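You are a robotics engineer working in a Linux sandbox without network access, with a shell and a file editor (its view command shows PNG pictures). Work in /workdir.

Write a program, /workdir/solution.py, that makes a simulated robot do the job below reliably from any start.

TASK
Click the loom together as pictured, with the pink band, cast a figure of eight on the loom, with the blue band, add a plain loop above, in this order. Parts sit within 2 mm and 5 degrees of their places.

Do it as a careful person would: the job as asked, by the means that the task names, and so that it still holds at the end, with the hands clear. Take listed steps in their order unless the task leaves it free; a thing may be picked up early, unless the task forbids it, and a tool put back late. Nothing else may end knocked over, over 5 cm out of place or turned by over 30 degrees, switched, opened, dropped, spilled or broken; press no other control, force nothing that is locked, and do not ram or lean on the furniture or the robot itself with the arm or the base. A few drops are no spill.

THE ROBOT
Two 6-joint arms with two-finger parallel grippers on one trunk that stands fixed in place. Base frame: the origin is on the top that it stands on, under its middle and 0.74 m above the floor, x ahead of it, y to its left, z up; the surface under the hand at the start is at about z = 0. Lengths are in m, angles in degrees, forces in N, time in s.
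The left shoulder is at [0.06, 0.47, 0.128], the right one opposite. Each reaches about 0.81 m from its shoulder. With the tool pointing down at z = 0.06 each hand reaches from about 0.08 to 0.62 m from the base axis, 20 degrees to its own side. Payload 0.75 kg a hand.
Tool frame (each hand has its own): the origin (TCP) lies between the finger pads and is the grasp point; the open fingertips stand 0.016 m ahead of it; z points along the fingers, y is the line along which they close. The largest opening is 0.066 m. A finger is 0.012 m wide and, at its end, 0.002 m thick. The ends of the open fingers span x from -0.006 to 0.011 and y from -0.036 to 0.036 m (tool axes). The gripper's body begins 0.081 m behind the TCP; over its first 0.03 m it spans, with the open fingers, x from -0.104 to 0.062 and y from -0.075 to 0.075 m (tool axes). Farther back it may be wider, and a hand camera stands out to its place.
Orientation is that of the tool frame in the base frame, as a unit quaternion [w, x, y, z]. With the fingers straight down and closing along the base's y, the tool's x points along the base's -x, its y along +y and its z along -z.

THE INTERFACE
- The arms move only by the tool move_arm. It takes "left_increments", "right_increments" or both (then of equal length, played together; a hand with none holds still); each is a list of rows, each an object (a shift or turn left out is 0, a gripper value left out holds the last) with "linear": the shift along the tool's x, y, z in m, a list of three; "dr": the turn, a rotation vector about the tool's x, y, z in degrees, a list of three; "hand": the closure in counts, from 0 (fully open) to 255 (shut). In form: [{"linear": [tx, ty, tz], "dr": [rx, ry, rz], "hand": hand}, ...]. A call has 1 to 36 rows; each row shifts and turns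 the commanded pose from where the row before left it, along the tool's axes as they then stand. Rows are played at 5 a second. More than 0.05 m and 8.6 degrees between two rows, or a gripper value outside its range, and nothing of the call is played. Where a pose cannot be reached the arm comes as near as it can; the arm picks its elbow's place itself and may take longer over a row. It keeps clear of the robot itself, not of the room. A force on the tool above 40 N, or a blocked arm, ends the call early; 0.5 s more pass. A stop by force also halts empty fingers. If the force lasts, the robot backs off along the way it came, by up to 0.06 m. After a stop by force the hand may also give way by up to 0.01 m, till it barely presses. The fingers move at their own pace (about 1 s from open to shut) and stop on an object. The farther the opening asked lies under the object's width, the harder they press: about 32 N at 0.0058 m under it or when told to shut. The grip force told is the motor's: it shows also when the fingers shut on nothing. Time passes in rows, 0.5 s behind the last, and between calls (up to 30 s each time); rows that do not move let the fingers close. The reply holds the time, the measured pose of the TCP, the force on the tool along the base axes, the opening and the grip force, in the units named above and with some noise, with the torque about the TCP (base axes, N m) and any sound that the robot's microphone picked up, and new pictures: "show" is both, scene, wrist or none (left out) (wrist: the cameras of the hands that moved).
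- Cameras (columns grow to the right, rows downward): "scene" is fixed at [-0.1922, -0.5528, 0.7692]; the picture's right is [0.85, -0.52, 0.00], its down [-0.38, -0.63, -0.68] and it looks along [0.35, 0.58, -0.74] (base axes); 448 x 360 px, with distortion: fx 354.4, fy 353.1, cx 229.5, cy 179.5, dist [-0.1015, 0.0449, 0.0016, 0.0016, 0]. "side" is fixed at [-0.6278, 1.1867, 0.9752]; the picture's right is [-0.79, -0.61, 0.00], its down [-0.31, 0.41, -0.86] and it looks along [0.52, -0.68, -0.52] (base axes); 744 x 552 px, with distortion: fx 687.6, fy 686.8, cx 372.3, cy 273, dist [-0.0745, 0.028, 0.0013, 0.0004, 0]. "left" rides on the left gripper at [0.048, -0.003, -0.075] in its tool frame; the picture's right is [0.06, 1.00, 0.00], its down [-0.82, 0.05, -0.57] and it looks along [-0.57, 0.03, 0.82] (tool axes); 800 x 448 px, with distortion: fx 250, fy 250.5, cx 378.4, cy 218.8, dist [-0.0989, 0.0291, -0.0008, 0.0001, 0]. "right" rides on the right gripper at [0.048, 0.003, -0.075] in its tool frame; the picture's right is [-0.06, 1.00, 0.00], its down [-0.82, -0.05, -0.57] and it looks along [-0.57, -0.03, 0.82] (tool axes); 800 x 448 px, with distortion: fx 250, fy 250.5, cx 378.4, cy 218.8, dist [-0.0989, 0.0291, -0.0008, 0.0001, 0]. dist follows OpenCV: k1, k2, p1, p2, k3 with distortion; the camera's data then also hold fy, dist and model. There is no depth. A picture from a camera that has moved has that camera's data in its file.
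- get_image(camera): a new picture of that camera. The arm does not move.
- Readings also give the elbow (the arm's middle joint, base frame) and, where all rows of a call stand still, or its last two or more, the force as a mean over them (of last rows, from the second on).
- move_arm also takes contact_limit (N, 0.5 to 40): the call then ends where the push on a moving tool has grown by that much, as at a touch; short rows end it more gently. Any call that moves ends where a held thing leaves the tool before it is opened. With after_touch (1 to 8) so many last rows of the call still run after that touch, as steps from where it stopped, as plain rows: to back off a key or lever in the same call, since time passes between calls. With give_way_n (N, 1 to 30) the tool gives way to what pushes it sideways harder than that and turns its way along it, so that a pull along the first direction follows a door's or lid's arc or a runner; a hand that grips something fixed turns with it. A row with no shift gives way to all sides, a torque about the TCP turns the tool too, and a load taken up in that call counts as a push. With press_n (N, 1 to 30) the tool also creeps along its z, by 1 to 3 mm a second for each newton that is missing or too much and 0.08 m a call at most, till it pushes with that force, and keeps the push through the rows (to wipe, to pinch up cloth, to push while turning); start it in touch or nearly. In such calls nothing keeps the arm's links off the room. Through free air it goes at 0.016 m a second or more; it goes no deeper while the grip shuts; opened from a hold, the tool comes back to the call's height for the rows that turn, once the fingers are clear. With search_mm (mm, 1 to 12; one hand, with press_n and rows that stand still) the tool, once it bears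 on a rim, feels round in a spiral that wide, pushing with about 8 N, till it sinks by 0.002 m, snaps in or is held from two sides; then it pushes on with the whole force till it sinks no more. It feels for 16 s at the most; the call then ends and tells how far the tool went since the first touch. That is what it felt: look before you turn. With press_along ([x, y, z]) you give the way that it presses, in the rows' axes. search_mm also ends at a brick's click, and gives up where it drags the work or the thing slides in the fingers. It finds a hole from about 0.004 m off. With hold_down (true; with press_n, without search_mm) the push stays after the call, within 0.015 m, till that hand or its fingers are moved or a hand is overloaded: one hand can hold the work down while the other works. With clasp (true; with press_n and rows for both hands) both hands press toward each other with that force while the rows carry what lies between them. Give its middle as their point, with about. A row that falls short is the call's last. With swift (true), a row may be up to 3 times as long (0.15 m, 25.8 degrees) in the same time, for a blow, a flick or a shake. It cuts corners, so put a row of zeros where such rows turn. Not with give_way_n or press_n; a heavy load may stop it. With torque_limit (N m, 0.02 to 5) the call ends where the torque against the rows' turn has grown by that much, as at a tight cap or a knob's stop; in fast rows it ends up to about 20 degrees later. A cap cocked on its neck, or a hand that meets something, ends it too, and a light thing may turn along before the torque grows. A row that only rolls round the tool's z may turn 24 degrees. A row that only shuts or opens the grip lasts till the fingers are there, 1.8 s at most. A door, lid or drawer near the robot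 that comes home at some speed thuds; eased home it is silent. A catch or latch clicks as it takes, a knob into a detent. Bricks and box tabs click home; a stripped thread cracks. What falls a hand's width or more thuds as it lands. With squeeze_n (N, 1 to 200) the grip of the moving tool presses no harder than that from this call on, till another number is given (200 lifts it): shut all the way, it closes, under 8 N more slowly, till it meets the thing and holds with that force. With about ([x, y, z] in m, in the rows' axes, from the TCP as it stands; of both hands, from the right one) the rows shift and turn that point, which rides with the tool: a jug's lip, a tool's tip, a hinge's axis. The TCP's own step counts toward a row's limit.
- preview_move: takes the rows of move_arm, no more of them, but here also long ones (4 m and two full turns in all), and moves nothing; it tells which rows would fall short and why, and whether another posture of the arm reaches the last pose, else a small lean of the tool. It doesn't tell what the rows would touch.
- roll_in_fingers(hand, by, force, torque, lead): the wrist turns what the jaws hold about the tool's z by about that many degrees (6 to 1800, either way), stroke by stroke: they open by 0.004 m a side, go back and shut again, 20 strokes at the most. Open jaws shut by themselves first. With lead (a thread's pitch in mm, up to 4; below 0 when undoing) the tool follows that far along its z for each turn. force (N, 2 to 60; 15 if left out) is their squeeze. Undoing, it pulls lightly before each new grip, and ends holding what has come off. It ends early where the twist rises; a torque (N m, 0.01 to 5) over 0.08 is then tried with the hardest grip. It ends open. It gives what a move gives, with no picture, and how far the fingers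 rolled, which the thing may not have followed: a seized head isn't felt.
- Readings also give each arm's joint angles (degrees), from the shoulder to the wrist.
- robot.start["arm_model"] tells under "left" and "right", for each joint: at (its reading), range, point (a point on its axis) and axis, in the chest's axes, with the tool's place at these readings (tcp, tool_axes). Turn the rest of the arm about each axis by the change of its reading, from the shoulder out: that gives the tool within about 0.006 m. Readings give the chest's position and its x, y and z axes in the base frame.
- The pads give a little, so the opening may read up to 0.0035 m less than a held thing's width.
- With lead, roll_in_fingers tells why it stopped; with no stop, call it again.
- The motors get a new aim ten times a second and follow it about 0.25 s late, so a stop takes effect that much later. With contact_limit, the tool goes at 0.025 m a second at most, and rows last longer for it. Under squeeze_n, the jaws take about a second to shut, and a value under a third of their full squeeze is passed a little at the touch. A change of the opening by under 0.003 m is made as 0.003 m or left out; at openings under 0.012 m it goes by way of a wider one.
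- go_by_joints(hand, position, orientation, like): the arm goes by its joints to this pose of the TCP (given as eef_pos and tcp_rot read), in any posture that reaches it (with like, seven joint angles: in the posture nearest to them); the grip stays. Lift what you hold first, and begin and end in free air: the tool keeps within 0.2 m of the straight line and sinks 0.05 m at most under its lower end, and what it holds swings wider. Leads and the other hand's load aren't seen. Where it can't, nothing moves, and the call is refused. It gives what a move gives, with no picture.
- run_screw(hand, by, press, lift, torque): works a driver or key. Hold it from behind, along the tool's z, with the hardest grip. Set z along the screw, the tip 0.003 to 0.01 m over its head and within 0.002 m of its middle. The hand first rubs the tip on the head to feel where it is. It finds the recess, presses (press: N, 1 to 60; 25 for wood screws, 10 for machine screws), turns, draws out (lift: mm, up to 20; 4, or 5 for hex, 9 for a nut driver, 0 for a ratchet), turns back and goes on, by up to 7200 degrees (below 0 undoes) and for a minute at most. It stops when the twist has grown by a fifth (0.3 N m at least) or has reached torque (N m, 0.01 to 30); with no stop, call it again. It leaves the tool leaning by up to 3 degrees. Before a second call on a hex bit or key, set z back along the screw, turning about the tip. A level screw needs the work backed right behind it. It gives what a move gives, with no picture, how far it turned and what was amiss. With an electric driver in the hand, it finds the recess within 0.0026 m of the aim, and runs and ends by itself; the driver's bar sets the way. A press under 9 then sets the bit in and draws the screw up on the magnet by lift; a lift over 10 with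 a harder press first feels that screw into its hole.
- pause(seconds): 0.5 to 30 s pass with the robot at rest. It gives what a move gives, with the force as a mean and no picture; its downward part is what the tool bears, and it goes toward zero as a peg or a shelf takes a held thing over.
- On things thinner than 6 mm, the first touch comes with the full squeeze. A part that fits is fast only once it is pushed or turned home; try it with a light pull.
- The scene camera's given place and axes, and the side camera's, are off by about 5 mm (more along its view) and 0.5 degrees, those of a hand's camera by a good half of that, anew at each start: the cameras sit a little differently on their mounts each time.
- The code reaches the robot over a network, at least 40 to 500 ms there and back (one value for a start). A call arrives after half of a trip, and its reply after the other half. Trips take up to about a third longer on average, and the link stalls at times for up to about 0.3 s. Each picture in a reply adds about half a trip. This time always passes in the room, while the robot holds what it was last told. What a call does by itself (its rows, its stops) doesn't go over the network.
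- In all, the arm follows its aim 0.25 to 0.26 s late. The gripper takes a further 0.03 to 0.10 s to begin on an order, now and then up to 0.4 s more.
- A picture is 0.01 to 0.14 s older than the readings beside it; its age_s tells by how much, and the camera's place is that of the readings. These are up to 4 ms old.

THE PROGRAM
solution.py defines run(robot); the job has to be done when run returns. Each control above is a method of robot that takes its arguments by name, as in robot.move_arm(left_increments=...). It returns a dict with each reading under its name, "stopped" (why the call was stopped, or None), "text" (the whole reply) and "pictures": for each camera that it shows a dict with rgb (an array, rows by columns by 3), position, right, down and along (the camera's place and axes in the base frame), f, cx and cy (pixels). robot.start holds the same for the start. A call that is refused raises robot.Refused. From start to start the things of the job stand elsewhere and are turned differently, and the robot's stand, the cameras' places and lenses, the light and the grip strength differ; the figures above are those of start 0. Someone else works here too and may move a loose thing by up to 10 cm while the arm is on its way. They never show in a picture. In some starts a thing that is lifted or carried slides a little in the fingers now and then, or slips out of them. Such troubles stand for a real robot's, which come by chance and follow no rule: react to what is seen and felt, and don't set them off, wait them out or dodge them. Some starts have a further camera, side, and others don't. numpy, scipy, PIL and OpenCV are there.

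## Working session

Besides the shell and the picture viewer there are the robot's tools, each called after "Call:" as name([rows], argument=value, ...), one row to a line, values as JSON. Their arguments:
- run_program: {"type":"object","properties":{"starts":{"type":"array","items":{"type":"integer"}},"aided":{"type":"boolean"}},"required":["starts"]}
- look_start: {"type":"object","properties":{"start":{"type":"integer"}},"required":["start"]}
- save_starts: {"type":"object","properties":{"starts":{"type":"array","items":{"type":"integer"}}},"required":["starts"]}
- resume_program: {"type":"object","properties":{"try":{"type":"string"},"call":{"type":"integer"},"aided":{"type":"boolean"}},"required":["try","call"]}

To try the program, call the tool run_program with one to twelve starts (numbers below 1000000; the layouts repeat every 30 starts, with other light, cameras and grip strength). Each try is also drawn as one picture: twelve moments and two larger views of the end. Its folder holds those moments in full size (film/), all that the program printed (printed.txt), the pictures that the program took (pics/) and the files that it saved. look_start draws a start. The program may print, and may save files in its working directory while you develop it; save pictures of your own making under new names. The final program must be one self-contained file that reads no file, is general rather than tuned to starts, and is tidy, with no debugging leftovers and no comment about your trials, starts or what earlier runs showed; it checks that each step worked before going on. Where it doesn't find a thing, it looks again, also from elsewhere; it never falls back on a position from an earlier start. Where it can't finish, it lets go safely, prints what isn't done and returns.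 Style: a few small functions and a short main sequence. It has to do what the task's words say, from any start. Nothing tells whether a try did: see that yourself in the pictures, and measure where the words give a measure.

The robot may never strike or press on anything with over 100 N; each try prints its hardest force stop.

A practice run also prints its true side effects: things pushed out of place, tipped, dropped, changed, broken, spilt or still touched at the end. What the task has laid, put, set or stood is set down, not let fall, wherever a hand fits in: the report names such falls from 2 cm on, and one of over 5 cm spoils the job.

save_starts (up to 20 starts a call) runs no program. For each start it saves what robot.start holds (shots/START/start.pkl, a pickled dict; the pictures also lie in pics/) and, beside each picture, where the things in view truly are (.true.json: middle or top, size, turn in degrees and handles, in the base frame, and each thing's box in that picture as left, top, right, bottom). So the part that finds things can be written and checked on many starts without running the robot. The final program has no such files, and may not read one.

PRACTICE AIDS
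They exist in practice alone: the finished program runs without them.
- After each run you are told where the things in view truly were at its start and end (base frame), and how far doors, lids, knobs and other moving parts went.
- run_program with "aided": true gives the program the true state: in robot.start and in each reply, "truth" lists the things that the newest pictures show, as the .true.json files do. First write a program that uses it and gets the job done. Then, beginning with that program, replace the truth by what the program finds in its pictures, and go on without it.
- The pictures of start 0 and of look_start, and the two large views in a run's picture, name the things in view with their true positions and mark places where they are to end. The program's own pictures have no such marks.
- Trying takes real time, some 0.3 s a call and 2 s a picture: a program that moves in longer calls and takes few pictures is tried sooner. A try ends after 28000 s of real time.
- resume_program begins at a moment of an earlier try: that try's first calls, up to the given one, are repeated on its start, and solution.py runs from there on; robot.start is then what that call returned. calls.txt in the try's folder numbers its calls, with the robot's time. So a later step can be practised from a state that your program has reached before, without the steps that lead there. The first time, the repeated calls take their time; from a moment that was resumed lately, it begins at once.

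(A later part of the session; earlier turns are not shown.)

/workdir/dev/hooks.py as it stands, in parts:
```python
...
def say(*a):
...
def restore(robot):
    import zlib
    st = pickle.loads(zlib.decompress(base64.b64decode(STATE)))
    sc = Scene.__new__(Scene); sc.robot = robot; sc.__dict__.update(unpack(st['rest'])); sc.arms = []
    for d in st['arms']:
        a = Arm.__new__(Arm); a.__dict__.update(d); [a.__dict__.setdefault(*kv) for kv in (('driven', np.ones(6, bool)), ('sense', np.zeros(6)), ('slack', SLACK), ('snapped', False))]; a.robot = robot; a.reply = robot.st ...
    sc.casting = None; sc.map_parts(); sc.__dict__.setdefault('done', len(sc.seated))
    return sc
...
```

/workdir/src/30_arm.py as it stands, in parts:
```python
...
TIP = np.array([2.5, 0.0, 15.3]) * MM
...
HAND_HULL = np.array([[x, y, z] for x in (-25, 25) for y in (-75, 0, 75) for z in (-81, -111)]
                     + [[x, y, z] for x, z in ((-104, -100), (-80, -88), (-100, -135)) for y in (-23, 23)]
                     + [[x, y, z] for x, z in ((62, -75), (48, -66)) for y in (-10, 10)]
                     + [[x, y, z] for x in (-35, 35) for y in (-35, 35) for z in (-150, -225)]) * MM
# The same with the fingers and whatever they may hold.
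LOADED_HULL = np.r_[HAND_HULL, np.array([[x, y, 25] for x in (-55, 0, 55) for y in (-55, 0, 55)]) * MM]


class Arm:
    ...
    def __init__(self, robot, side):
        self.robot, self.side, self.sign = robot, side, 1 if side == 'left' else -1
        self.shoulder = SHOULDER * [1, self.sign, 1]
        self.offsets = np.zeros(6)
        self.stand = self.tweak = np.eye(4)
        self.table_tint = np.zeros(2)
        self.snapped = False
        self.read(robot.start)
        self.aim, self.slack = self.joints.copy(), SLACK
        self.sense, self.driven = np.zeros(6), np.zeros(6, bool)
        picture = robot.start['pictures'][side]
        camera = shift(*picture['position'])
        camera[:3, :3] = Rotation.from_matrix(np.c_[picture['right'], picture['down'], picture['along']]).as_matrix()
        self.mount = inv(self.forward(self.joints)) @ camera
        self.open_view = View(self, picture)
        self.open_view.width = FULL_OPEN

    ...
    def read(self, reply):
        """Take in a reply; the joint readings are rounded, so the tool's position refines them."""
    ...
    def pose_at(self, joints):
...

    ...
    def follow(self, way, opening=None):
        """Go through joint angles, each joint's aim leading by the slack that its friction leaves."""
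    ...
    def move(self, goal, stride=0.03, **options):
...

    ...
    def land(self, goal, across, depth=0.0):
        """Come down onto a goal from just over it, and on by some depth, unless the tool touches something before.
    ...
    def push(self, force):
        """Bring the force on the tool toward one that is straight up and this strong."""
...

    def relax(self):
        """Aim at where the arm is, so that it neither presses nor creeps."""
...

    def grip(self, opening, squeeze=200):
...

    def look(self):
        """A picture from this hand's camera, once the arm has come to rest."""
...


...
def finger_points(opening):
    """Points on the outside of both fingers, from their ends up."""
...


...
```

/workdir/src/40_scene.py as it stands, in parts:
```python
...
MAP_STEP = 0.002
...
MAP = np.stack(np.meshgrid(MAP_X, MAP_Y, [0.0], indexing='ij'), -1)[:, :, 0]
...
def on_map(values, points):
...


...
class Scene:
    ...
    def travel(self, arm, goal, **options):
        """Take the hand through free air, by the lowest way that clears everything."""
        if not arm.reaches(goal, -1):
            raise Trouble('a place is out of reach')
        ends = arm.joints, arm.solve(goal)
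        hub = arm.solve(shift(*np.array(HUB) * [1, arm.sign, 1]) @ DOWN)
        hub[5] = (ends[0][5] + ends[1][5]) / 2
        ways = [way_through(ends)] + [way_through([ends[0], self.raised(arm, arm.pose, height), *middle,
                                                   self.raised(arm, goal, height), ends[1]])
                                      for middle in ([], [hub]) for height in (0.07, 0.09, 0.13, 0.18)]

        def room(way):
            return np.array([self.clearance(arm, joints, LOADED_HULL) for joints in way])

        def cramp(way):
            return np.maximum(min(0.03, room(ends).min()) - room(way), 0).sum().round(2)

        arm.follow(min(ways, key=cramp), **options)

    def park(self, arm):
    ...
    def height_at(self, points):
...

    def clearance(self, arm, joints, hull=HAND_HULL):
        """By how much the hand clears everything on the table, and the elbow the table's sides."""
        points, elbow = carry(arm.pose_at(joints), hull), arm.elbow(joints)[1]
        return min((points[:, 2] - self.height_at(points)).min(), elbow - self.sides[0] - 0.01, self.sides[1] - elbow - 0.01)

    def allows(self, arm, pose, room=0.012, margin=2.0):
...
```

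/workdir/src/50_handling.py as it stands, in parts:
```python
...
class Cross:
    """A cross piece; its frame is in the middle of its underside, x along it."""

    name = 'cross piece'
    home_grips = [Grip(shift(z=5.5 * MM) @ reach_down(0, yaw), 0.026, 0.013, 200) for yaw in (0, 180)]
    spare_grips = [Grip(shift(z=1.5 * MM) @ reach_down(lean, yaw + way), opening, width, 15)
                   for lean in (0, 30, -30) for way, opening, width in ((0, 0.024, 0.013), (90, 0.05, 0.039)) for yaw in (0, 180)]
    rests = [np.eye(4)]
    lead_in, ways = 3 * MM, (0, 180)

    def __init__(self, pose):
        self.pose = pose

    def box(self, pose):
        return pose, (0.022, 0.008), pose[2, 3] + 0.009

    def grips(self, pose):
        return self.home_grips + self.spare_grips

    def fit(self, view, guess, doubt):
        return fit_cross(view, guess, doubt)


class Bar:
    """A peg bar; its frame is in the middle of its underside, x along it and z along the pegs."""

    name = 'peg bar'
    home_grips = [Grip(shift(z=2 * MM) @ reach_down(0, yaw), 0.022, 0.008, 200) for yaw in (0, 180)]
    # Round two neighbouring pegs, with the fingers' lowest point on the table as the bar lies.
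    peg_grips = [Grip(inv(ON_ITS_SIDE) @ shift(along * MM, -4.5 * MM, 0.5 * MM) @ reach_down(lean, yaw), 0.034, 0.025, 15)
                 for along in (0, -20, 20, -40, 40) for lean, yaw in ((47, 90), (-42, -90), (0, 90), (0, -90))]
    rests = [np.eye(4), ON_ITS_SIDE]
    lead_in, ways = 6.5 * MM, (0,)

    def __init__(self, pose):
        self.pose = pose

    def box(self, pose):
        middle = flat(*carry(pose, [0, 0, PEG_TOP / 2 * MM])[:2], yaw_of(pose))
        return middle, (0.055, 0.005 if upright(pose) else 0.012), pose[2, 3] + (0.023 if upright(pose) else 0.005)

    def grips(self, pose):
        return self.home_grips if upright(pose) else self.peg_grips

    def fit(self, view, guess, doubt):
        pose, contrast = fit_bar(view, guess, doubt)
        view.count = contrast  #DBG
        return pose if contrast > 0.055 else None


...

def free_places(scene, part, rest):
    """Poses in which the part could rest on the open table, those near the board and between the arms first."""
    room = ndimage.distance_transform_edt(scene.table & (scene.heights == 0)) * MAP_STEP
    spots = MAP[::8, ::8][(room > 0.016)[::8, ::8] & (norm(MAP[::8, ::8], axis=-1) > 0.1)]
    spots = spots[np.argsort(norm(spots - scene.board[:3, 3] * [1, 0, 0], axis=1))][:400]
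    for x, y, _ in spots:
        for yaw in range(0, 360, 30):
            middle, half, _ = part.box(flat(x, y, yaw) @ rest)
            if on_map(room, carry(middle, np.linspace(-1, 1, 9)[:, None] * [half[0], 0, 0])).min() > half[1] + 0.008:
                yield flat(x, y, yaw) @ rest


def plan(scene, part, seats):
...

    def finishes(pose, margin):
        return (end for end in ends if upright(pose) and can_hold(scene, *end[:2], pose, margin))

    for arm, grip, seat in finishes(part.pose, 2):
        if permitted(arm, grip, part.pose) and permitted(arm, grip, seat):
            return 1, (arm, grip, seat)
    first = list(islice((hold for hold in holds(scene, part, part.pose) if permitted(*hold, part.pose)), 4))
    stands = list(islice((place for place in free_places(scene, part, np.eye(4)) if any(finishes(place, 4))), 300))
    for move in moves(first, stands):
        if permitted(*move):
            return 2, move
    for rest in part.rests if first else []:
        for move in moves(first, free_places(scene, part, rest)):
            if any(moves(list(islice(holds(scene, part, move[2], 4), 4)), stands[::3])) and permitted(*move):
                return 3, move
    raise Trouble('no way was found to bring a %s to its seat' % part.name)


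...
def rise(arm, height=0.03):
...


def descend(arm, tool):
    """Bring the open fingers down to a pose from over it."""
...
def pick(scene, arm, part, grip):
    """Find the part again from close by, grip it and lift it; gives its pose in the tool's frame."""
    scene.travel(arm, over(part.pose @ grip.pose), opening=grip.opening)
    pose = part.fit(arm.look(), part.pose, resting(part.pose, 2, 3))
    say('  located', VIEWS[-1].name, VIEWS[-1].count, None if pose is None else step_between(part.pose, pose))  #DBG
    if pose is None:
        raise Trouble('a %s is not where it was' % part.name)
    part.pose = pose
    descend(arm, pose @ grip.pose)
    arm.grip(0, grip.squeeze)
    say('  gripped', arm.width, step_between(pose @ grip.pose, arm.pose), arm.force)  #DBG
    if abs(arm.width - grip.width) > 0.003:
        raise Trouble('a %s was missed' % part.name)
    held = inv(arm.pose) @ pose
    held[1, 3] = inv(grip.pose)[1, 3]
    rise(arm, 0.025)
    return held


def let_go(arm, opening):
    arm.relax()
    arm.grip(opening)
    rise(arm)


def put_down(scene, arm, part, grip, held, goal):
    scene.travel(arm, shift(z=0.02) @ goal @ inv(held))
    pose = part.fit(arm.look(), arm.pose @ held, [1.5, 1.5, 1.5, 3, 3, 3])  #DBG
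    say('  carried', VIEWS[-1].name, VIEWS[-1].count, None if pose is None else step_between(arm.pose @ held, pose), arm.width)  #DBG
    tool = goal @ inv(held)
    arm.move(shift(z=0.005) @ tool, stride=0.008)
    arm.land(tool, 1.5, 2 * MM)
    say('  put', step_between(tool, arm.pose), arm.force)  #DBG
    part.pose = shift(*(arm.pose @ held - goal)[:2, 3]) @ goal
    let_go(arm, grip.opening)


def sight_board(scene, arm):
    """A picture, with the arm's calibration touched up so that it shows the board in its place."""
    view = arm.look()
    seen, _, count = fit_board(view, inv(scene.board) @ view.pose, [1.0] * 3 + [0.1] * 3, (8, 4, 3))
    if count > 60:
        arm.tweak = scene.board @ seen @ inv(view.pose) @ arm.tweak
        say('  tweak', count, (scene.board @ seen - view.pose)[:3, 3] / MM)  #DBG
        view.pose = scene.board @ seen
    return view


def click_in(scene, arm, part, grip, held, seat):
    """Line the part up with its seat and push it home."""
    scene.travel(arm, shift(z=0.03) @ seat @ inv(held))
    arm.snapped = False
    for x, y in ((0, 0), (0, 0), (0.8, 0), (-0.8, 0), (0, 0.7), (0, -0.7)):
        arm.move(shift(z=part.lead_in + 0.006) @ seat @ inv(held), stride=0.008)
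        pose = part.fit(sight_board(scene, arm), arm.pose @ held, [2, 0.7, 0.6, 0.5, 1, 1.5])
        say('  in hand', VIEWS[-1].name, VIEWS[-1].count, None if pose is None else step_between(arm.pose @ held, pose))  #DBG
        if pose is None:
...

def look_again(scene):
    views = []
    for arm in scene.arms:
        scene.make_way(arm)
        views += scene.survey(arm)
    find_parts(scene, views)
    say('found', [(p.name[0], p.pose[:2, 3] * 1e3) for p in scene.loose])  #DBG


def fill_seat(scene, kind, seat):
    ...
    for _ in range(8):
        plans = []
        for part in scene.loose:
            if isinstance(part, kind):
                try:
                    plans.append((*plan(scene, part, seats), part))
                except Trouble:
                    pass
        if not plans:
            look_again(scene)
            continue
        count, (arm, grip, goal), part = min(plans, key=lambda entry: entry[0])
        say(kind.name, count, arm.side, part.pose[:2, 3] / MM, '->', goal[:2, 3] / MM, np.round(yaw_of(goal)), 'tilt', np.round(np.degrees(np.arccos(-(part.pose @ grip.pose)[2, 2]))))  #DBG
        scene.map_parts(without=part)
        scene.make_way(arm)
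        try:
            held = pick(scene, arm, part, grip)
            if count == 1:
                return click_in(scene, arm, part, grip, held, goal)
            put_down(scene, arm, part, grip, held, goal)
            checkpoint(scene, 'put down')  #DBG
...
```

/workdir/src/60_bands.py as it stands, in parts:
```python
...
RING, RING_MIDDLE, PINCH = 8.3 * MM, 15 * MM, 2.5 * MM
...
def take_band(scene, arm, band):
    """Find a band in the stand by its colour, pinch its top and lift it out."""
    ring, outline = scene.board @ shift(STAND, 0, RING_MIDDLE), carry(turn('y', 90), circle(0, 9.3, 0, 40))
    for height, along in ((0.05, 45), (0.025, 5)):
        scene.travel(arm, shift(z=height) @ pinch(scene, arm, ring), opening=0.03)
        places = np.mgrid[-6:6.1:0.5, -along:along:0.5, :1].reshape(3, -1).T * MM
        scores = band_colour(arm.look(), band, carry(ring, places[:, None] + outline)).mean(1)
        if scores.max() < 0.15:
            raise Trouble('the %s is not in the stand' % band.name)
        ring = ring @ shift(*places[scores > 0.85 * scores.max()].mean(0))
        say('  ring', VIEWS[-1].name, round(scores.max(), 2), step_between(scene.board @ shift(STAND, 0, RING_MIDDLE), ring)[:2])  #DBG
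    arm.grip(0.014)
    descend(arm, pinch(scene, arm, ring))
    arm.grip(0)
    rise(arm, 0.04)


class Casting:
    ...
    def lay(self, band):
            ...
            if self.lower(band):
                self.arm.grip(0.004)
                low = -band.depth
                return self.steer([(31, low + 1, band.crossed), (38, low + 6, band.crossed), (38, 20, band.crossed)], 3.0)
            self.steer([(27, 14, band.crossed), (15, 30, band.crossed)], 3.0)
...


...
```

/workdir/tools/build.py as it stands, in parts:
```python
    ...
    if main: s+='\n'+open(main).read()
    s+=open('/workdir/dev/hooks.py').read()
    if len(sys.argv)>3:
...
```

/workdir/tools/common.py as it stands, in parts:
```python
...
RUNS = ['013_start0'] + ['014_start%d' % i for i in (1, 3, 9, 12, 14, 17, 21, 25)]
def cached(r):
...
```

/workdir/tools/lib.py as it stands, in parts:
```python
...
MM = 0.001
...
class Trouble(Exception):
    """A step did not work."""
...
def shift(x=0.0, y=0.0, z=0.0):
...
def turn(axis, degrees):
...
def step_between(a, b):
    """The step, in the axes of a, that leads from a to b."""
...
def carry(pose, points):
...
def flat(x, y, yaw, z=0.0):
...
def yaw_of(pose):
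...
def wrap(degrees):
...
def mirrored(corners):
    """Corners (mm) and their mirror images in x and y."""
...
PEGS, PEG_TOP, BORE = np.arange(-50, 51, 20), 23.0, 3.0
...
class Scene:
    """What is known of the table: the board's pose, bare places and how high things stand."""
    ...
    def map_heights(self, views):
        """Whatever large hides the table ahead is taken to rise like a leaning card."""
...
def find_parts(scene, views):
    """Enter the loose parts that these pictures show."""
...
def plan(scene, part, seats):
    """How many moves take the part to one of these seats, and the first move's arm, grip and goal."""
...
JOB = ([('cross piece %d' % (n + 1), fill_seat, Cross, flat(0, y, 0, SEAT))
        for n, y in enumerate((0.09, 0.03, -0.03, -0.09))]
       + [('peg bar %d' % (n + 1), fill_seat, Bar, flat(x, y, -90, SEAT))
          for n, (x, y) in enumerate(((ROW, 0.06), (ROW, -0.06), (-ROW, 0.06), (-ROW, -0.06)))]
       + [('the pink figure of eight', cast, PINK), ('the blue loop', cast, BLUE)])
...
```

View /workdir/v/a.png

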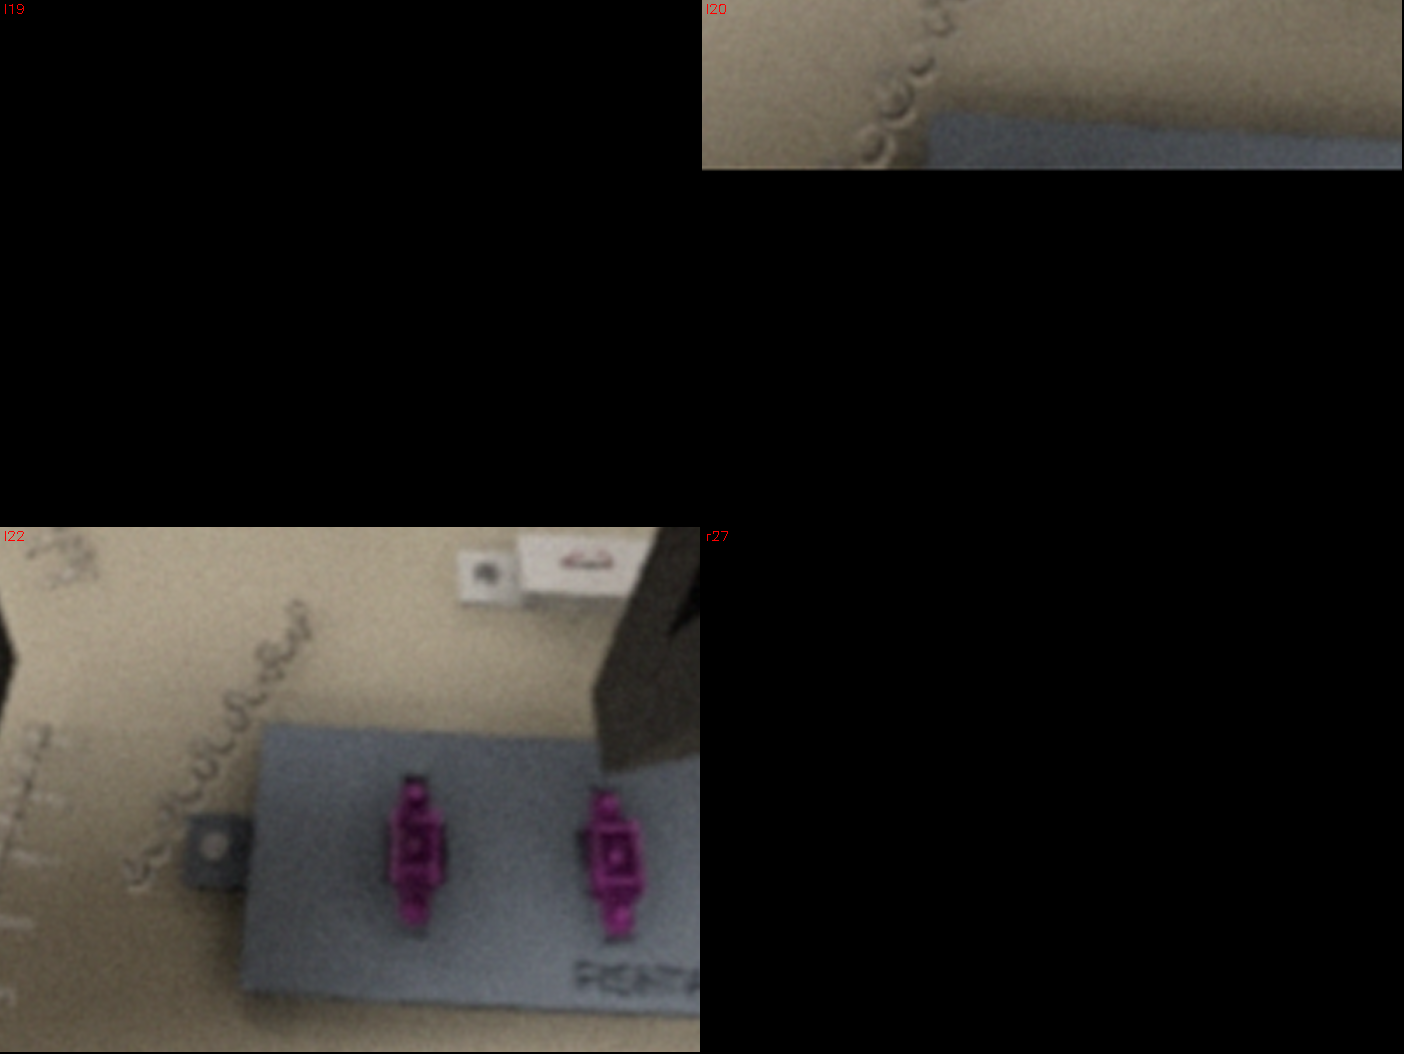

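```bash
cd /workdir; cp -r src src_bak2; python - <<'E'
import re
def sub(f,a,b):
    s=open(f).read(); assert s.count(a)==1,(f,a,s.count(a)); open(f,'w').write(s.replace(a,b))
sub('src/30_arm.py','''# The same with the fingers and whatever they may hold.
LOADED_HULL = np.r_[HAND_HULL, np.array([[x, y, 25] for x in (-55, 0, 55) for y in (-55, 0, 55)]) * MM]
''','''NOTHING = np.zeros((0, 3))
''')
sub('src/30_arm.py','''        self.snapped = False
        self.read''','''        self.load, self.snapped = NOTHING, False
        self.read''')
sub('src/40_scene.py','''for middle in ([], [hub]) for height in (0.07, 0.09, 0.13, 0.18)]

        def room(way):
            return np.array([self.clearance(arm, joints, LOADED_HULL) for joints in way])

        def cramp(way):
            return np.maximum(min(0.03, room(ends).min()) - room(way), 0).sum().round(2)

        arm.follow(min(ways, key=cramp), **options)
''','''for middle in ([], [hub]) for height in (0.055, 0.07, 0.085, 0.105, 0.13, 0.18)]
        hull = np.r_[HAND_HULL, finger_points(arm.width), finger_points(options.get('opening', 0)), arm.load]
        heights = ndimage.maximum_filter(self.heights, 15)

        def cost(way):
            room = np.array([self.clearance(arm, joints, hull, heights) for joints in way])
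            top = max(arm.pose_at(joints)[2, 3] for joints in way)
            return (np.maximum(20 - room / MM, 0) ** 2).sum() + len(way) + 0.5 * top / MM

        way = min(ways, key=cost)
        TRACE.append(('travel', SPY.n, [round(self.clearance(arm, joints, hull, heights) / MM) for joints in way], round(max(arm.pose_at(joints)[2, 3] for joints in way) / MM)))  #DBG
        arm.follow(way, **options)
''')
sub('src/40_scene.py','''    def clearance(self, arm, joints, hull=HAND_HULL):
        """By how much the hand clears everything on the table, and the elbow the table's sides."""
        points, elbow = carry(arm.pose_at(joints), hull), arm.elbow(joints)[1]
        return min((points[:, 2] - self.height_at(points)).min(), elbow - self.sides[0] - 0.01, self.sides[1] - elbow - 0.01)
''','''    def clearance(self, arm, joints, hull=HAND_HULL, heights=None):
        """By how much the hand clears everything on the table, and the elbow the table's sides."""
        points, elbow = carry(arm.pose_at(joints), hull), arm.elbow(joints)[1]
        below = on_map(self.heights if heights is None else heights, points)
        return min((points[:, 2] - below).min(), elbow - self.sides[0] - 0.01, self.sides[1] - elbow - 0.01)
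''')
f='src/50_handling.py'
sub(f,'''    rests = [np.eye(4)]
    lead_in, ways = 3 * MM, (0, 180)
''','''    rests = [np.eye(4)]
    hull = mirrored([(x, 7, z) for x in (10, 21) for z in (0, 9)])
    lead_in, play, ways, crown = 3 * MM, 0.9, (0, 180), (0, 0, 7.4 * MM)
''')
sub(f,'''    lead_in, ways = 6.5 * MM, (0,)
''','''    hull = mirrored([(x, 4.4, z) for x in (10, 32, 54) for z in (0, PEG_TOP)])
    lead_in, play, ways, crown = 6.5 * MM, 1.3, (0,), (10 * MM, 0, PEG_TOP * MM)
''')
sub(f,'''def free_places(scene, part, rest):
    """Poses in which the part could rest on the open table, those near the board and between the arms first."""
    room = ndimage.distance_transform_edt(scene.table & (scene.heights == 0)) * MAP_STEP
    spots = MAP[::8, ::8][(room > 0.016)[::8, ::8] & (norm(MAP[::8, ::8], axis=-1) > 0.1)]
    spots = spots[np.argsort(norm(spots - scene.board[:3, 3] * [1, 0, 0], axis=1))][:400]
    for x, y, _ in spots:
        for yaw in range(0, 360, 30):
            middle, half, _ = part.box(flat(x, y, yaw) @ rest)
            if on_map(room, carry(middle, np.linspace(-1, 1, 9)[:, None] * [half[0], 0, 0])).min() > half[1] + 0.008:
                yield flat(x, y, yaw) @ rest
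''','''def free_places(scene, part, rest, toward):
    """Poses in which the part could rest on the open table, those on its way toward a goal first."""
    room = ndimage.distance_transform_edt(scene.table & (scene.heights == 0)) * MAP_STEP
    spots = MAP[::8, ::8][(room > 0.02)[::8, ::8] & (norm(MAP[::8, ::8], axis=-1) > 0.1)]
    spots = spots[np.argsort(norm(spots - part.pose[:3, 3], axis=1) + 1.5 * norm(spots - toward[:3, 3], axis=1))][:500]
    for x, y, _ in spots:
        for yaw in sorted(range(0, 360, 30), key=lambda yaw: abs(wrap(yaw - yaw_of(toward)))):
            middle, half, _ = part.box(flat(x, y, yaw) @ rest)
            if on_map(room, carry(middle, np.linspace(-1, 1, 9)[:, None] * [half[0], 0, 0])).min() > half[1] + 0.014:
                yield flat(x, y, yaw) @ rest
''')
sub(f,"free_places(scene, part, np.eye(4)) if","free_places(scene, part, np.eye(4), seats[0]) if")
sub(f,"free_places(scene, part, rest)):","free_places(scene, part, rest, seats[0])):")
sub(f,'''    held[1, 3] = inv(grip.pose)[1, 3]
''','''    held[1, 3] = inv(grip.pose)[1, 3]
    arm.load = carry(held, part.hull)
''')
sub(f,'''    arm.grip(opening)
    rise(arm)
''','''    arm.grip(opening)
    arm.load = NOTHING
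    rise(arm)
''')
s=open(f).read()
a=s.index('def put_down'); b=s.index('def sight_board')
s=s[:a]+'''def measure_held(part, view, held, doubt):
    """The pose in the tool's frame of the part in the fingers, which may have slid there."""
    for spread in (1, 4):
        pose = part.fit(view, view.arm.pose @ held, np.multiply(doubt, spread))
        say('  in hand', view.name, view.count, None if pose is None else step_between(view.arm.pose @ held, pose), view.arm.width)  #DBG
        if pose is not None:
            return inv(view.arm.pose) @ pose
    raise Trouble('a %s has shifted in the fingers' % part.name)


def put_down(scene, arm, part, grip, held, goal):
    """Set the part down on the table."""
    scene.travel(arm, shift(z=0.022) @ goal @ inv(held))
    held = measure_held(part, arm.look(), held, [1.0, 1.0, 1.0, 2, 2, 2])
    tool = goal @ inv(held)
    arm.move(shift(z=0.006) @ tool, stride=0.008)
    arm.land(tool, 1.5, 2 * MM)
    say('  put', step_between(goal, arm.pose @ held), arm.force)  #DBG
    part.pose = shift(*(arm.pose @ held - goal)[:2, 3]) @ goal
    let_go(arm, grip.opening)


'''+s[b:]
a=s.index('def click_in'); b=s.index('def look_again')
s=s[:a]+'''def press(arm, floor, most):
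    """Push down ever harder until something snaps in; give up early if the tool stays high over its floor."""
    for force in range(7, most + 1, 3):
        if arm.snapped or force > 13 and (arm.pose - floor)[2, 3] > 3 * MM:
            break
        arm.push(force)
        say('  push', force, (arm.pose - floor)[:3, 3] / MM, arm.force, arm.snapped)  #DBG
    arm.relax()


def insert(scene, arm, part, held, seat):
    """Line the held part up with its seat, lower it in and push."""
    scene.travel(arm, shift(z=0.03) @ seat @ inv(held))
    arm.snapped = False
    for x, y in ((0, 0), (0, 0), (0, 0), (0.8, 0), (-0.8, 0), (0, 0.7), (0, -0.7), (0, 0)):
        arm.move(shift(z=part.lead_in + 0.006) @ seat @ inv(held), stride=0.008)
        held = measure_held(part, sight_board(scene, arm), held, [2, 0.7, 0.6, 0.5, 1, 1.5])
        aim = seat @ shift(x * MM, y * MM)
        n = len(TRACE)  #DBG
        arm.land(shift(z=part.lead_in) @ aim @ inv(held), 0.4, part.lead_in)
        say('  landed', sum(t[0] == 'land' for t in TRACE[n:]), step_between(seat, arm.pose @ held), arm.force)  #DBG
        if norm(step_between(aim, arm.pose @ held)[:2]) < part.play:
            press(arm, aim @ inv(held), 28)
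            if arm.snapped or (arm.pose @ held - seat)[2, 3] < 1.5 * MM:
                return


def thumb_in(arm, part, tool):
    """Press a part that lies in its seat home with the shut fingertips."""
    floor = shift(*carry(part.pose, part.crown) - carry(tool, TIP)) @ tool
    arm.grip(0)
    descend(arm, shift(z=MM) @ floor)
    press(arm, floor, 37)
    rise(arm, 0.02)


def click_in(scene, arm, part, grip, held, seat):
    """Put the held part in its seat, and see that it snaps in there."""
    insert(scene, arm, part, held, seat)
    let_go(arm, grip.opening)
    pose = part.fit(sight_board(scene, arm), seat, [1, 1, 1, 0.5, 0.5, 1])
    say('  seated', arm.snapped, VIEWS[-1].name, VIEWS[-1].count, None if pose is None else step_between(seat, pose))  #DBG
    part.pose = seat
    if not arm.snapped and pose is not None and norm(step_between(seat, pose)[:2]) < 1.3:
        thumb_in(arm, part, seat @ grip.pose)
    if not arm.snapped:
        raise Trouble('a %s did not snap in' % part.name)
    scene.loose.remove(part)
    scene.seated.append(part)


'''+s[b:]
s=s.replace("""        if not plans:
            look_again(scene)
            continue
""","""        if not plans:
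            if _ > 2: break
            look_again(scene)
            continue
""")
open(f,'w').write(s)
sub('src/60_bands.py','''    arm.grip(0)
    rise(arm, 0.04)''','''    arm.grip(0)
    arm.load = TIP[None] + [0, 0, 2 * RING]
    rise(arm, 0.04)''')
sub('src/60_bands.py','''                self.arm.grip(0.004)
''','''                self.arm.grip(0.004)
                self.arm.load = NOTHING
''')
sub('dev/hooks.py',"('snapped', False))","('snapped', False), ('load', NOTHING))")
E
python tools/build.py lib; cat tools/t33.py
```

```text
from common import *
import time
for g in Bar.peg_grips:
    T=ON_ITS_SIDE@g.pose; print(T[:3,2],T[:3,0],carry(T,[[-.0015,0,TIP[2]],[.0065,0,TIP[2]]]).ravel()*1e3, carry(T,HAND_HULL)[:,2].min(), carry(g.pose,HAND_HULL)[:,2].min())
for r in RUNS:
    log,V,sc,views=cached(r); t0=time.time(); sc.map_heights(views); find_parts(sc,views[:12]); t1=time.time()
    o=''
    for kind,seats in ((Cross,[(0,y,.0133) for y in (.09,.03,-.03,-.09)]),(Bar,[(x,y,.014) for x in (.0162,-.0162) for y in (.06,-.06)])):
        for s in seats:
            S=[sc.board@shift(*s)@turn('z',a+(90 if kind is Bar else 0)) for a in (0,180)]
            res=[]
            for p in sc.loose:
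                if type(p) is kind:
                    try: res.append((plan(sc,p,S),p))
                    except Trouble: res.append(((9,None),p))
            if not res: o+=' none'; continue
            (n,m),p=min(res,key=lambda x:x[0][0]); o+=' '+''.join(str(x[0][0]) for x in res)+(m[0].side[0] if m else '')
            sc.loose.remove(p); p.pose=S[0]; sc.seated.append(p)
    print(r,'%.0fs %.0fs'%(t1-t0,time.time()-t1),o)
```

```bash
cd /workdir/tools; cat > t33.py <<'E'
from common import *
import time
Scene.permits=lambda *a: True
for r in RUNS:
    log,V,sc,views=cached(r); t0=time.time(); sc.map_heights(views); find_parts(sc,views[:12]); t1=time.time()
    o=''
    for name,step,kind,seat in JOB[:8]:
            S=[sc.board@seat@turn('z',a) for a in kind.ways]
            res=[]
            for p in sc.loose:
                if type(p) is kind:
                    try: res.append((plan(sc,p,S),p))
                    except Trouble: res.append(((9,None),p))
            if not res: o+=' none'; continue
            (n,m),p=min(res,key=lambda x:x[0][0]); o+=' '+''.join(str(x[0][0]) for x in res)+(m[0].side[0] if m else '')
            if m and n>1: o+='(%d,%d>%d,%d,%d)'%(*p.pose[:2,3]/MM,*m[2][:2,3]/MM,yaw_of(m[2]))
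            sc.loose.remove(p); p.pose=S[0]; sc.seated.append(p)
    print(r,(sc.board[:2,3]/MM).round(),'%.0fs %.0fs'%(t1-t0,time.time()-t1),o)
E
timeout 550 python t33.py
```

```text
013_start0 [184. -27.] 7s 3s  1111r 111r 11r 1r 2222l(86,190>112,100,-90) 222l(205,276>256,-27,90) 22l(240,215>224,148,-30) 2l(332,120>256,-91,90)
014_start1 [ 234. -128.] 7s 2s  1111r 111r 11r 1r 2222r(115,-123>160,-91,-90) 222l(310,172>304,-75,90) 22l(322,65>304,4,90) 2l(132,75>160,-107,90)
014_start3 [ 290. -131.] 7s 2s  1111r 111r 11r 1r 2222r(129,-87>224,-75,-90) 222l(346,20>368,4,90) 22r(183,126>224,-27,-90) 2l(342,179>224,-107,90)
014_start9 [281.  68.] 7s 17s  2221l 222r(175,-334>208,36,-90) 11r 1r 2233l(152,287>208,196,-90) 233l(369,373>352,212,119) 33l(153,68>219,84,-90) 3l(344,86>219,20,-90)
014_start12 [284. -29.] 7s 2s  1111r 111r 11r 1r 2222l(419,289>352,132,-30) 222l(453,-59>352,-75,90) 22r(385,79>352,116,119) 2l(84,178>208,-43,90)
014_start14 [235. -79.] 7s 2s  1111r 111r 11r 1r 2222l(423,4>304,-11,90) 222l(311,269>304,-75,90) 22l(89,135>160,20,-90) 2l(227,120>160,-107,90)
014_start17 [136. -81.] 7s 12s  1111r 111r 11r 1r 2232l(-121,77>32,100,-59) 232l(271,28>208,-75,90) 32l(125,291>112,100,29) 3l(290,153>196,52,90)
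014_start21 [283.  71.] 7s 18s  1222l 222r(336,-154>352,36,90) 11r 1r 3232l(321,349>352,180,-90) 332l(113,161>144,132,-120) 33l(369,247>361,233,-59) 3l(199,70>219,52,-90)
014_start25 [234.  21.] 7s 22s  2221l 111r 11r 1r 3233l(285,256>256,212,-30) 333l(380,269>395,164,-90) 33l(69,153>132,100,90) 3l(326,149>148,-27,90)
```

```bash
cd /workdir; python tools/build.py dev -
```

```text
(no output)
```

Call:
run_program(starts=[1,2,3,4,5,7], aided=true)

```text
start 1: the program ran to its end; ended at 851 s after 556 calls; force stops 0; side effects: peg bar is still touched; picture: runs/037_start1/film.png
truly, at the start (base frame, m): cross piece middle [0.207, -0.308, 0.005], turned 66.0 degrees; cross piece middle [0.272, -0.407, 0.005], turned -111.0 degrees; cross piece middle [0.301, -0.509, 0.005], turned -59.0 degrees; cross piece middle [0.023, -0.247, 0.005], turned 26.0 degrees; peg bar middle [0.132, 0.087, 0.004], turned -156.0 degrees; peg bar middle [0.317, 0.18, 0.004], turned 170.0 degrees; peg bar middle [0.108, -0.13, 0.004], turned -57.0 degrees; peg bar middle [0.331, 0.072, 0.004], turned 157.0 degrees; loom board middle [0.235, -0.13, 0.009], turned -90.0 degrees; cast-on chart middle [0.499, -0.35, 0.089], turned -90.0 degrees; notebook middle [0.535, -0.69, 0.007], turned -82.0 degrees
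truly, at the end (base frame, m): cross piece middle [0.235, -0.04, 0.019], turned -90.0 degrees; cross piece middle [0.235, -0.22, 0.019], turned 90.0 degrees; cross piece middle [0.235, -0.16, 0.019], turned 90.0 degrees; cross piece middle [0.235, -0.1, 0.019], turned -90.0 degrees; peg bar middle [0.262, -0.466, 0.226], turned 180.0 degrees; peg bar middle [0.252, -0.19, 0.026], turned -90.0 degrees; peg bar middle [0.252, -0.07, 0.026], turned -90.0 degrees; peg bar middle [0.218, -0.07, 0.026], turned -90.0 degrees; loom board middle [0.235, -0.13, 0.009], turned -90.0 degrees; cast-on chart middle [0.499, -0.35, 0.089], turned -90.0 degrees; notebook middle [0.535, -0.69, 0.007], turned -82.0 degrees
TROUBLE 554 a peg bar has shifted in the fingers w=0.0077
Stopped, as a peg bar has shifted in the fingers. Not done: peg bar 4, the pink figure of eight, the blue loop.
cpu 29 calls 556 t 850

start 2: the program ran to its end; ended at 997 s after 613 calls; force stops 1, the hardest at 54 N; side effects: none; picture: runs/037_start2/film.png
truly, at the start (base frame, m): cross piece middle [0.1, -0.345, 0.005], turned 169.0 degrees; cross piece middle [0.136, 0.032, 0.005], turned -2.0 degrees; cross piece middle [0.282, -0.235, 0.005], turned -80.0 degrees; cross piece middle [0.079, -0.181, 0.005], turned 95.0 degrees; peg bar middle [0.287, 0.38, 0.004], turned -67.0 degrees; peg bar middle [0.218, 0.236, 0.004], turned -6.0 degrees; peg bar middle [0.157, 0.352, 0.004], turned -2.0 degrees; peg bar middle [0.377, 0.269, 0.004], turned -149.0 degrees; loom board middle [0.235, 0.02, 0.009], turned -90.0 degrees; cast-on chart middle [0.499, -0.2, 0.089], turned -90.0 degrees; leaflet middle [0.555, 0.193, 0.133], turned -92.0 degrees
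truly, at the end (base frame, m): cross piece middle [0.235, -0.07, 0.019], turned 90.0 degrees; cross piece middle [0.235, 0.11, 0.019], turned -90.0 degrees; cross piece middle [0.235, -0.01, 0.019], turned 90.0 degrees; cross piece middle [0.235, 0.05, 0.019], turned -90.0 degrees; peg bar middle [0.252, -0.04, 0.026], turned -90.0 degrees; peg bar middle [0.156, 0.023, 0.004], turned 90.0 degrees; peg bar middle [0.252, 0.08, 0.026], turned -90.0 degrees; peg bar middle [0.218, 0.08, 0.026], turned -90.0 degrees; loom board middle [0.235, 0.02, 0.009], turned -90.0 degrees; notebook middle [0.535, -0.54, 0.007], turned -82.0 degrees; cast-on chart middle [0.499, -0.2, 0.089], turned -90.0 degrees; leaflet middle [0.555, 0.193, 0.133], turned -92.0 degrees
TROUBLE 359 the left arm was stopped (stopped in row 6 (left hand): the held thing left the tool; the commanded pose is now the measured one) w=0.0027
TROUBLE 451 a peg bar is not where it was w=0.0338
TROUBLE 567 a peg bar was missed w=0.0000
TROUBLE 609 a peg bar was missed w=0.0000
Stopped, as the right arm was stopped (stopped in row 1 (right hand): the force on the tool passed its limit at 54 N (the readings are from after the stop); the commanded pose is now the measured one). Not done: peg bar 4, the pink figure of eight, the blue loop.
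cpu 66 calls 613 t 997

start 3: the program ran to its end; ended at 1466 s after 637 calls; force stops 0; side effects: none; picture: runs/037_start3/film.png
truly, at the start (base frame, m): cross piece middle [0.365, -0.222, 0.005], turned -135.0 degrees; cross piece middle [0.441, -0.213, 0.005], turned -27.0 degrees; cross piece middle [0.063, -0.197, 0.005], turned -14.0 degrees; cross piece middle [0.403, -0.315, 0.005], turned 155.0 degrees; peg bar middle [0.353, 0.03, 0.004], turned 128.0 degrees; peg bar middle [0.17, 0.121, 0.004], turned -58.0 degrees; peg bar middle [0.35, 0.182, 0.004], turned 92.0 degrees; peg bar middle [0.124, -0.074, 0.004], turned 177.0 degrees; loom board middle [0.285, -0.13, 0.009], turned -90.0 degrees; cast-on chart middle [0.549, -0.35, 0.089], turned -90.0 degrees; leaflet middle [0.61, 0.037, 0.133], turned -89.0 degrees
truly, at the end (base frame, m): cross piece middle [0.285, -0.1, 0.019], turned 90.0 degrees; cross piece middle [0.285, -0.22, 0.019], turned -90.0 degrees; cross piece middle [0.285, -0.04, 0.019], turned -90.0 degrees; cross piece middle [0.285, -0.16, 0.019], turned 90.0 degrees; peg bar middle [0.302, -0.19, 0.026], turned -90.0 degrees; peg bar middle [0.155, 0.1, 0.011], turned -45.0 degrees; peg bar middle [0.393, 0.124, 0.004], turned 93.0 degrees; peg bar middle [0.302, -0.07, 0.026], turned -90.0 degrees; loom board middle [0.285, -0.13, 0.009], turned -90.0 degrees; cast-on chart middle [0.549, -0.35, 0.089], turned -90.0 degrees
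TROUBLE 281 the right arm was stopped (stopped in row 5 (right hand): the held thing left the tool; the commanded pose is now the measured one) w=0.0000
TROUBLE 376 a peg bar is not where it was w=0.0337
TROUBLE 409 a peg bar is not where it was w=0.0337
TROUBLE 442 a peg bar is not where it was w=0.0337
TROUBLE 475 a peg bar is not where it was w=0.0337
TROUBLE 508 a peg bar is not where it was w=0.0337
TROUBLE 541 a peg bar is not where it was w=0.0337
TROUBLE 574 a peg bar is not where it was w=0.0337
TROUBLE 607 a peg bar is not where it was w=0.0337
Stopped, as no peg bar could be brought to its seat. Not done: peg bar 3, peg bar 4, the pink figure of eight, the blue loop.
cpu 97 calls 637 t 1466

start 4: the program ran to its end; ended at 1167 s after 623 calls; force stops 0; side effects: none; picture: runs/037_start4/film.png
truly, at the start (base frame, m): cross piece middle [0.109, -0.275, 0.005], turned -168.0 degrees; cross piece middle [0.325, -0.079, 0.005], turned -87.0 degrees; cross piece middle [0.387, 0.051, 0.005], turned -165.0 degrees; cross piece middle [0.358, -0.15, 0.005], turned 139.0 degrees; peg bar middle [0.235, 0.34, 0.004], turned -115.0 degrees; peg bar middle [0.381, 0.211, 0.004], turned 111.0 degrees; peg bar middle [0.111, 0.2, 0.004], turned -3.0 degrees; peg bar middle [0.236, 0.221, 0.004], turned -24.0 degrees; loom board middle [0.235, 0.02, 0.009], turned -90.0 degrees; cast-on chart middle [0.499, -0.2, 0.089], turned -90.0 degrees; leaflet middle [0.542, 0.216, 0.133], turned -89.0 degrees
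truly, at the end (base frame, m): cross piece middle [0.235, -0.07, 0.019], turned 90.0 degrees; cross piece middle [0.235, 0.05, 0.019], turned 90.0 degrees; cross piece middle [0.235, 0.11, 0.019], turned 90.0 degrees; cross piece middle [0.235, -0.01, 0.019], turned 90.0 degrees; peg bar middle [0.218, 0.08, 0.026], turned -90.0 degrees; peg bar middle [0.218, -0.04, 0.026], turned -90.0 degrees; peg bar middle [0.252, -0.04, 0.026], turned -90.0 degrees; peg bar middle [0.252, 0.08, 0.026], turned -90.0 degrees; pink band middle [0.265, 0.469, 0.218]; loom board middle [0.235, 0.02, 0.009], turned -90.0 degrees; blue band middle [0.345, -0.006, 0.015]; notebook middle [0.535, -0.54, 0.007], turned -82.0 degrees; cast-on chart middle [0.499, -0.2, 0.089], turned -90.0 degrees; leaflet middle [0.542, 0.216, 0.133], turned -89.0 degrees
Stopped, as the pink band did not go round the pegs. Not done: the pink figure of eight, the blue loop.
cpu 58 calls 623 t 1167

start 5: the program ran to its end; ended at 1044 s after 679 calls; force stops 0; side effects: none; picture: runs/037_start5/film.png
truly, at the start (base frame, m): cross piece middle [0.336, -0.202, 0.005], turned -152.0 degrees; cross piece middle [0.384, -0.126, 0.005], turned 164.0 degrees; cross piece middle [0.388, 0.143, 0.005], turned -76.0 degrees; cross piece middle [0.431, -0.176, 0.005], turned -40.0 degrees; peg bar middle [0.087, 0.13, 0.004], turned -131.0 degrees; peg bar middle [0.232, 0.246, 0.004], turned 150.0 degrees; peg bar middle [0.256, 0.353, 0.004], turned 11.0 degrees; peg bar middle [0.386, 0.21, 0.004], turned -13.0 degrees; loom board middle [0.285, 0.02, 0.009], turned -90.0 degrees; cast-on chart middle [0.549, -0.2, 0.089], turned -90.0 degrees; leaflet middle [0.598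, 0.263, 0.133], turned -93.0 degrees
truly, at the end (base frame, m): cross piece middle [0.285, 0.05, 0.019], turned 90.0 degrees; cross piece middle [0.285, -0.01, 0.019], turned 89.0 degrees; cross piece middle [0.285, 0.11, 0.019], turned 90.0 degrees; cross piece middle [0.285, -0.07, 0.019], turned -90.0 degrees; peg bar middle [0.268, -0.04, 0.026], turned -90.0 degrees; peg bar middle [0.302, -0.04, 0.026], turned -90.0 degrees; peg bar middle [0.268, 0.08, 0.026], turned -90.0 degrees; peg bar middle [0.302, 0.08, 0.026], turned -90.0 degrees; pink band middle [0.272, 0.467, 0.219]; loom board middle [0.285, 0.02, 0.009], turned -90.0 degrees; blue band middle [0.395, -0.006, 0.015]; notebook middle [0.585, -0.54, 0.007], turned -82.0 degrees; leaflet middle [0.598, 0.263, 0.133], turned -93.0 degrees; cast-on chart middle [0.549, -0.2, 0.089], turned -90.0 degrees
Stopped, as the pink band did not go round the pegs. Not done: the pink figure of eight, the blue loop.
cpu 31 calls 679 t 1044

start 7: the program ran to its end; ended at 333 s after 155 calls; force stops 0; side effects: none; picture: runs/037_start7/film.png
truly, at the start (base frame, m): cross piece middle [0.171, -0.223, 0.005], turned -178.0 degrees; cross piece middle [0.117, -0.347, 0.005], turned -79.0 degrees; cross piece middle [0.322, -0.272, 0.005], turned -39.0 degrees; cross piece middle [0.364, 0.039, 0.005], turned 118.0 degrees; peg bar middle [0.151, 0.063, 0.004], turned 28.0 degrees; peg bar middle [0.185, 0.221, 0.004], turned 73.0 degrees; peg bar middle [0.33, 0.158, 0.004], turned 137.0 degrees; peg bar middle [0.167, -0.115, 0.004], turned 90.0 degrees; loom board middle [0.285, -0.08, 0.009], turned -90.0 degrees; cast-on chart middle [0.549, -0.3, 0.089], turned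 -90.0 degrees; leaflet middle [0.548, 0.187, 0.133], turned -79.0 degrees; notebook middle [0.585, -0.64, 0.007], turned -82.0 degrees
truly, at the end (base frame, m): cross piece middle [0.285, 0.01, 0.019], turned 91.0 degrees; cross piece middle [0.117, -0.347, 0.005], turned -79.0 degrees; cross piece middle [0.285, -0.05, 0.019], turned -90.0 degrees; cross piece middle [0.364, 0.039, 0.005], turned 118.0 degrees; peg bar middle [0.151, 0.063, 0.004], turned 28.0 degrees; peg bar middle [0.185, 0.221, 0.004], turned 73.0 degrees; peg bar middle [0.33, 0.158, 0.004], turned 137.0 degrees; peg bar middle [0.167, -0.115, 0.004], turned 90.0 degrees; pink band middle [0.395, -0.054, 0.015]; loom board middle [0.285, -0.08, 0.009], turned -90.0 degrees; blue band middle [0.395, -0.106, 0.015]; cast-on chart middle [0.549, -0.3, 0.089], turned -90.0 degrees; leaflet middle [0.548, 0.187, 0.133], turned -79.0 degrees; notebook middle [0.585, -0.64, 0.007], turned -82.0 degrees
TROUBLE 150 a cross piece was missed w=0.0000
Stopped, as a place is out of reach. Not done: cross piece 3, cross piece 4, peg bar 1, peg bar 2, peg bar 3, peg bar 4, the pink figure of eight, the blue loop.
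cpu 19 calls 155 t 333
```

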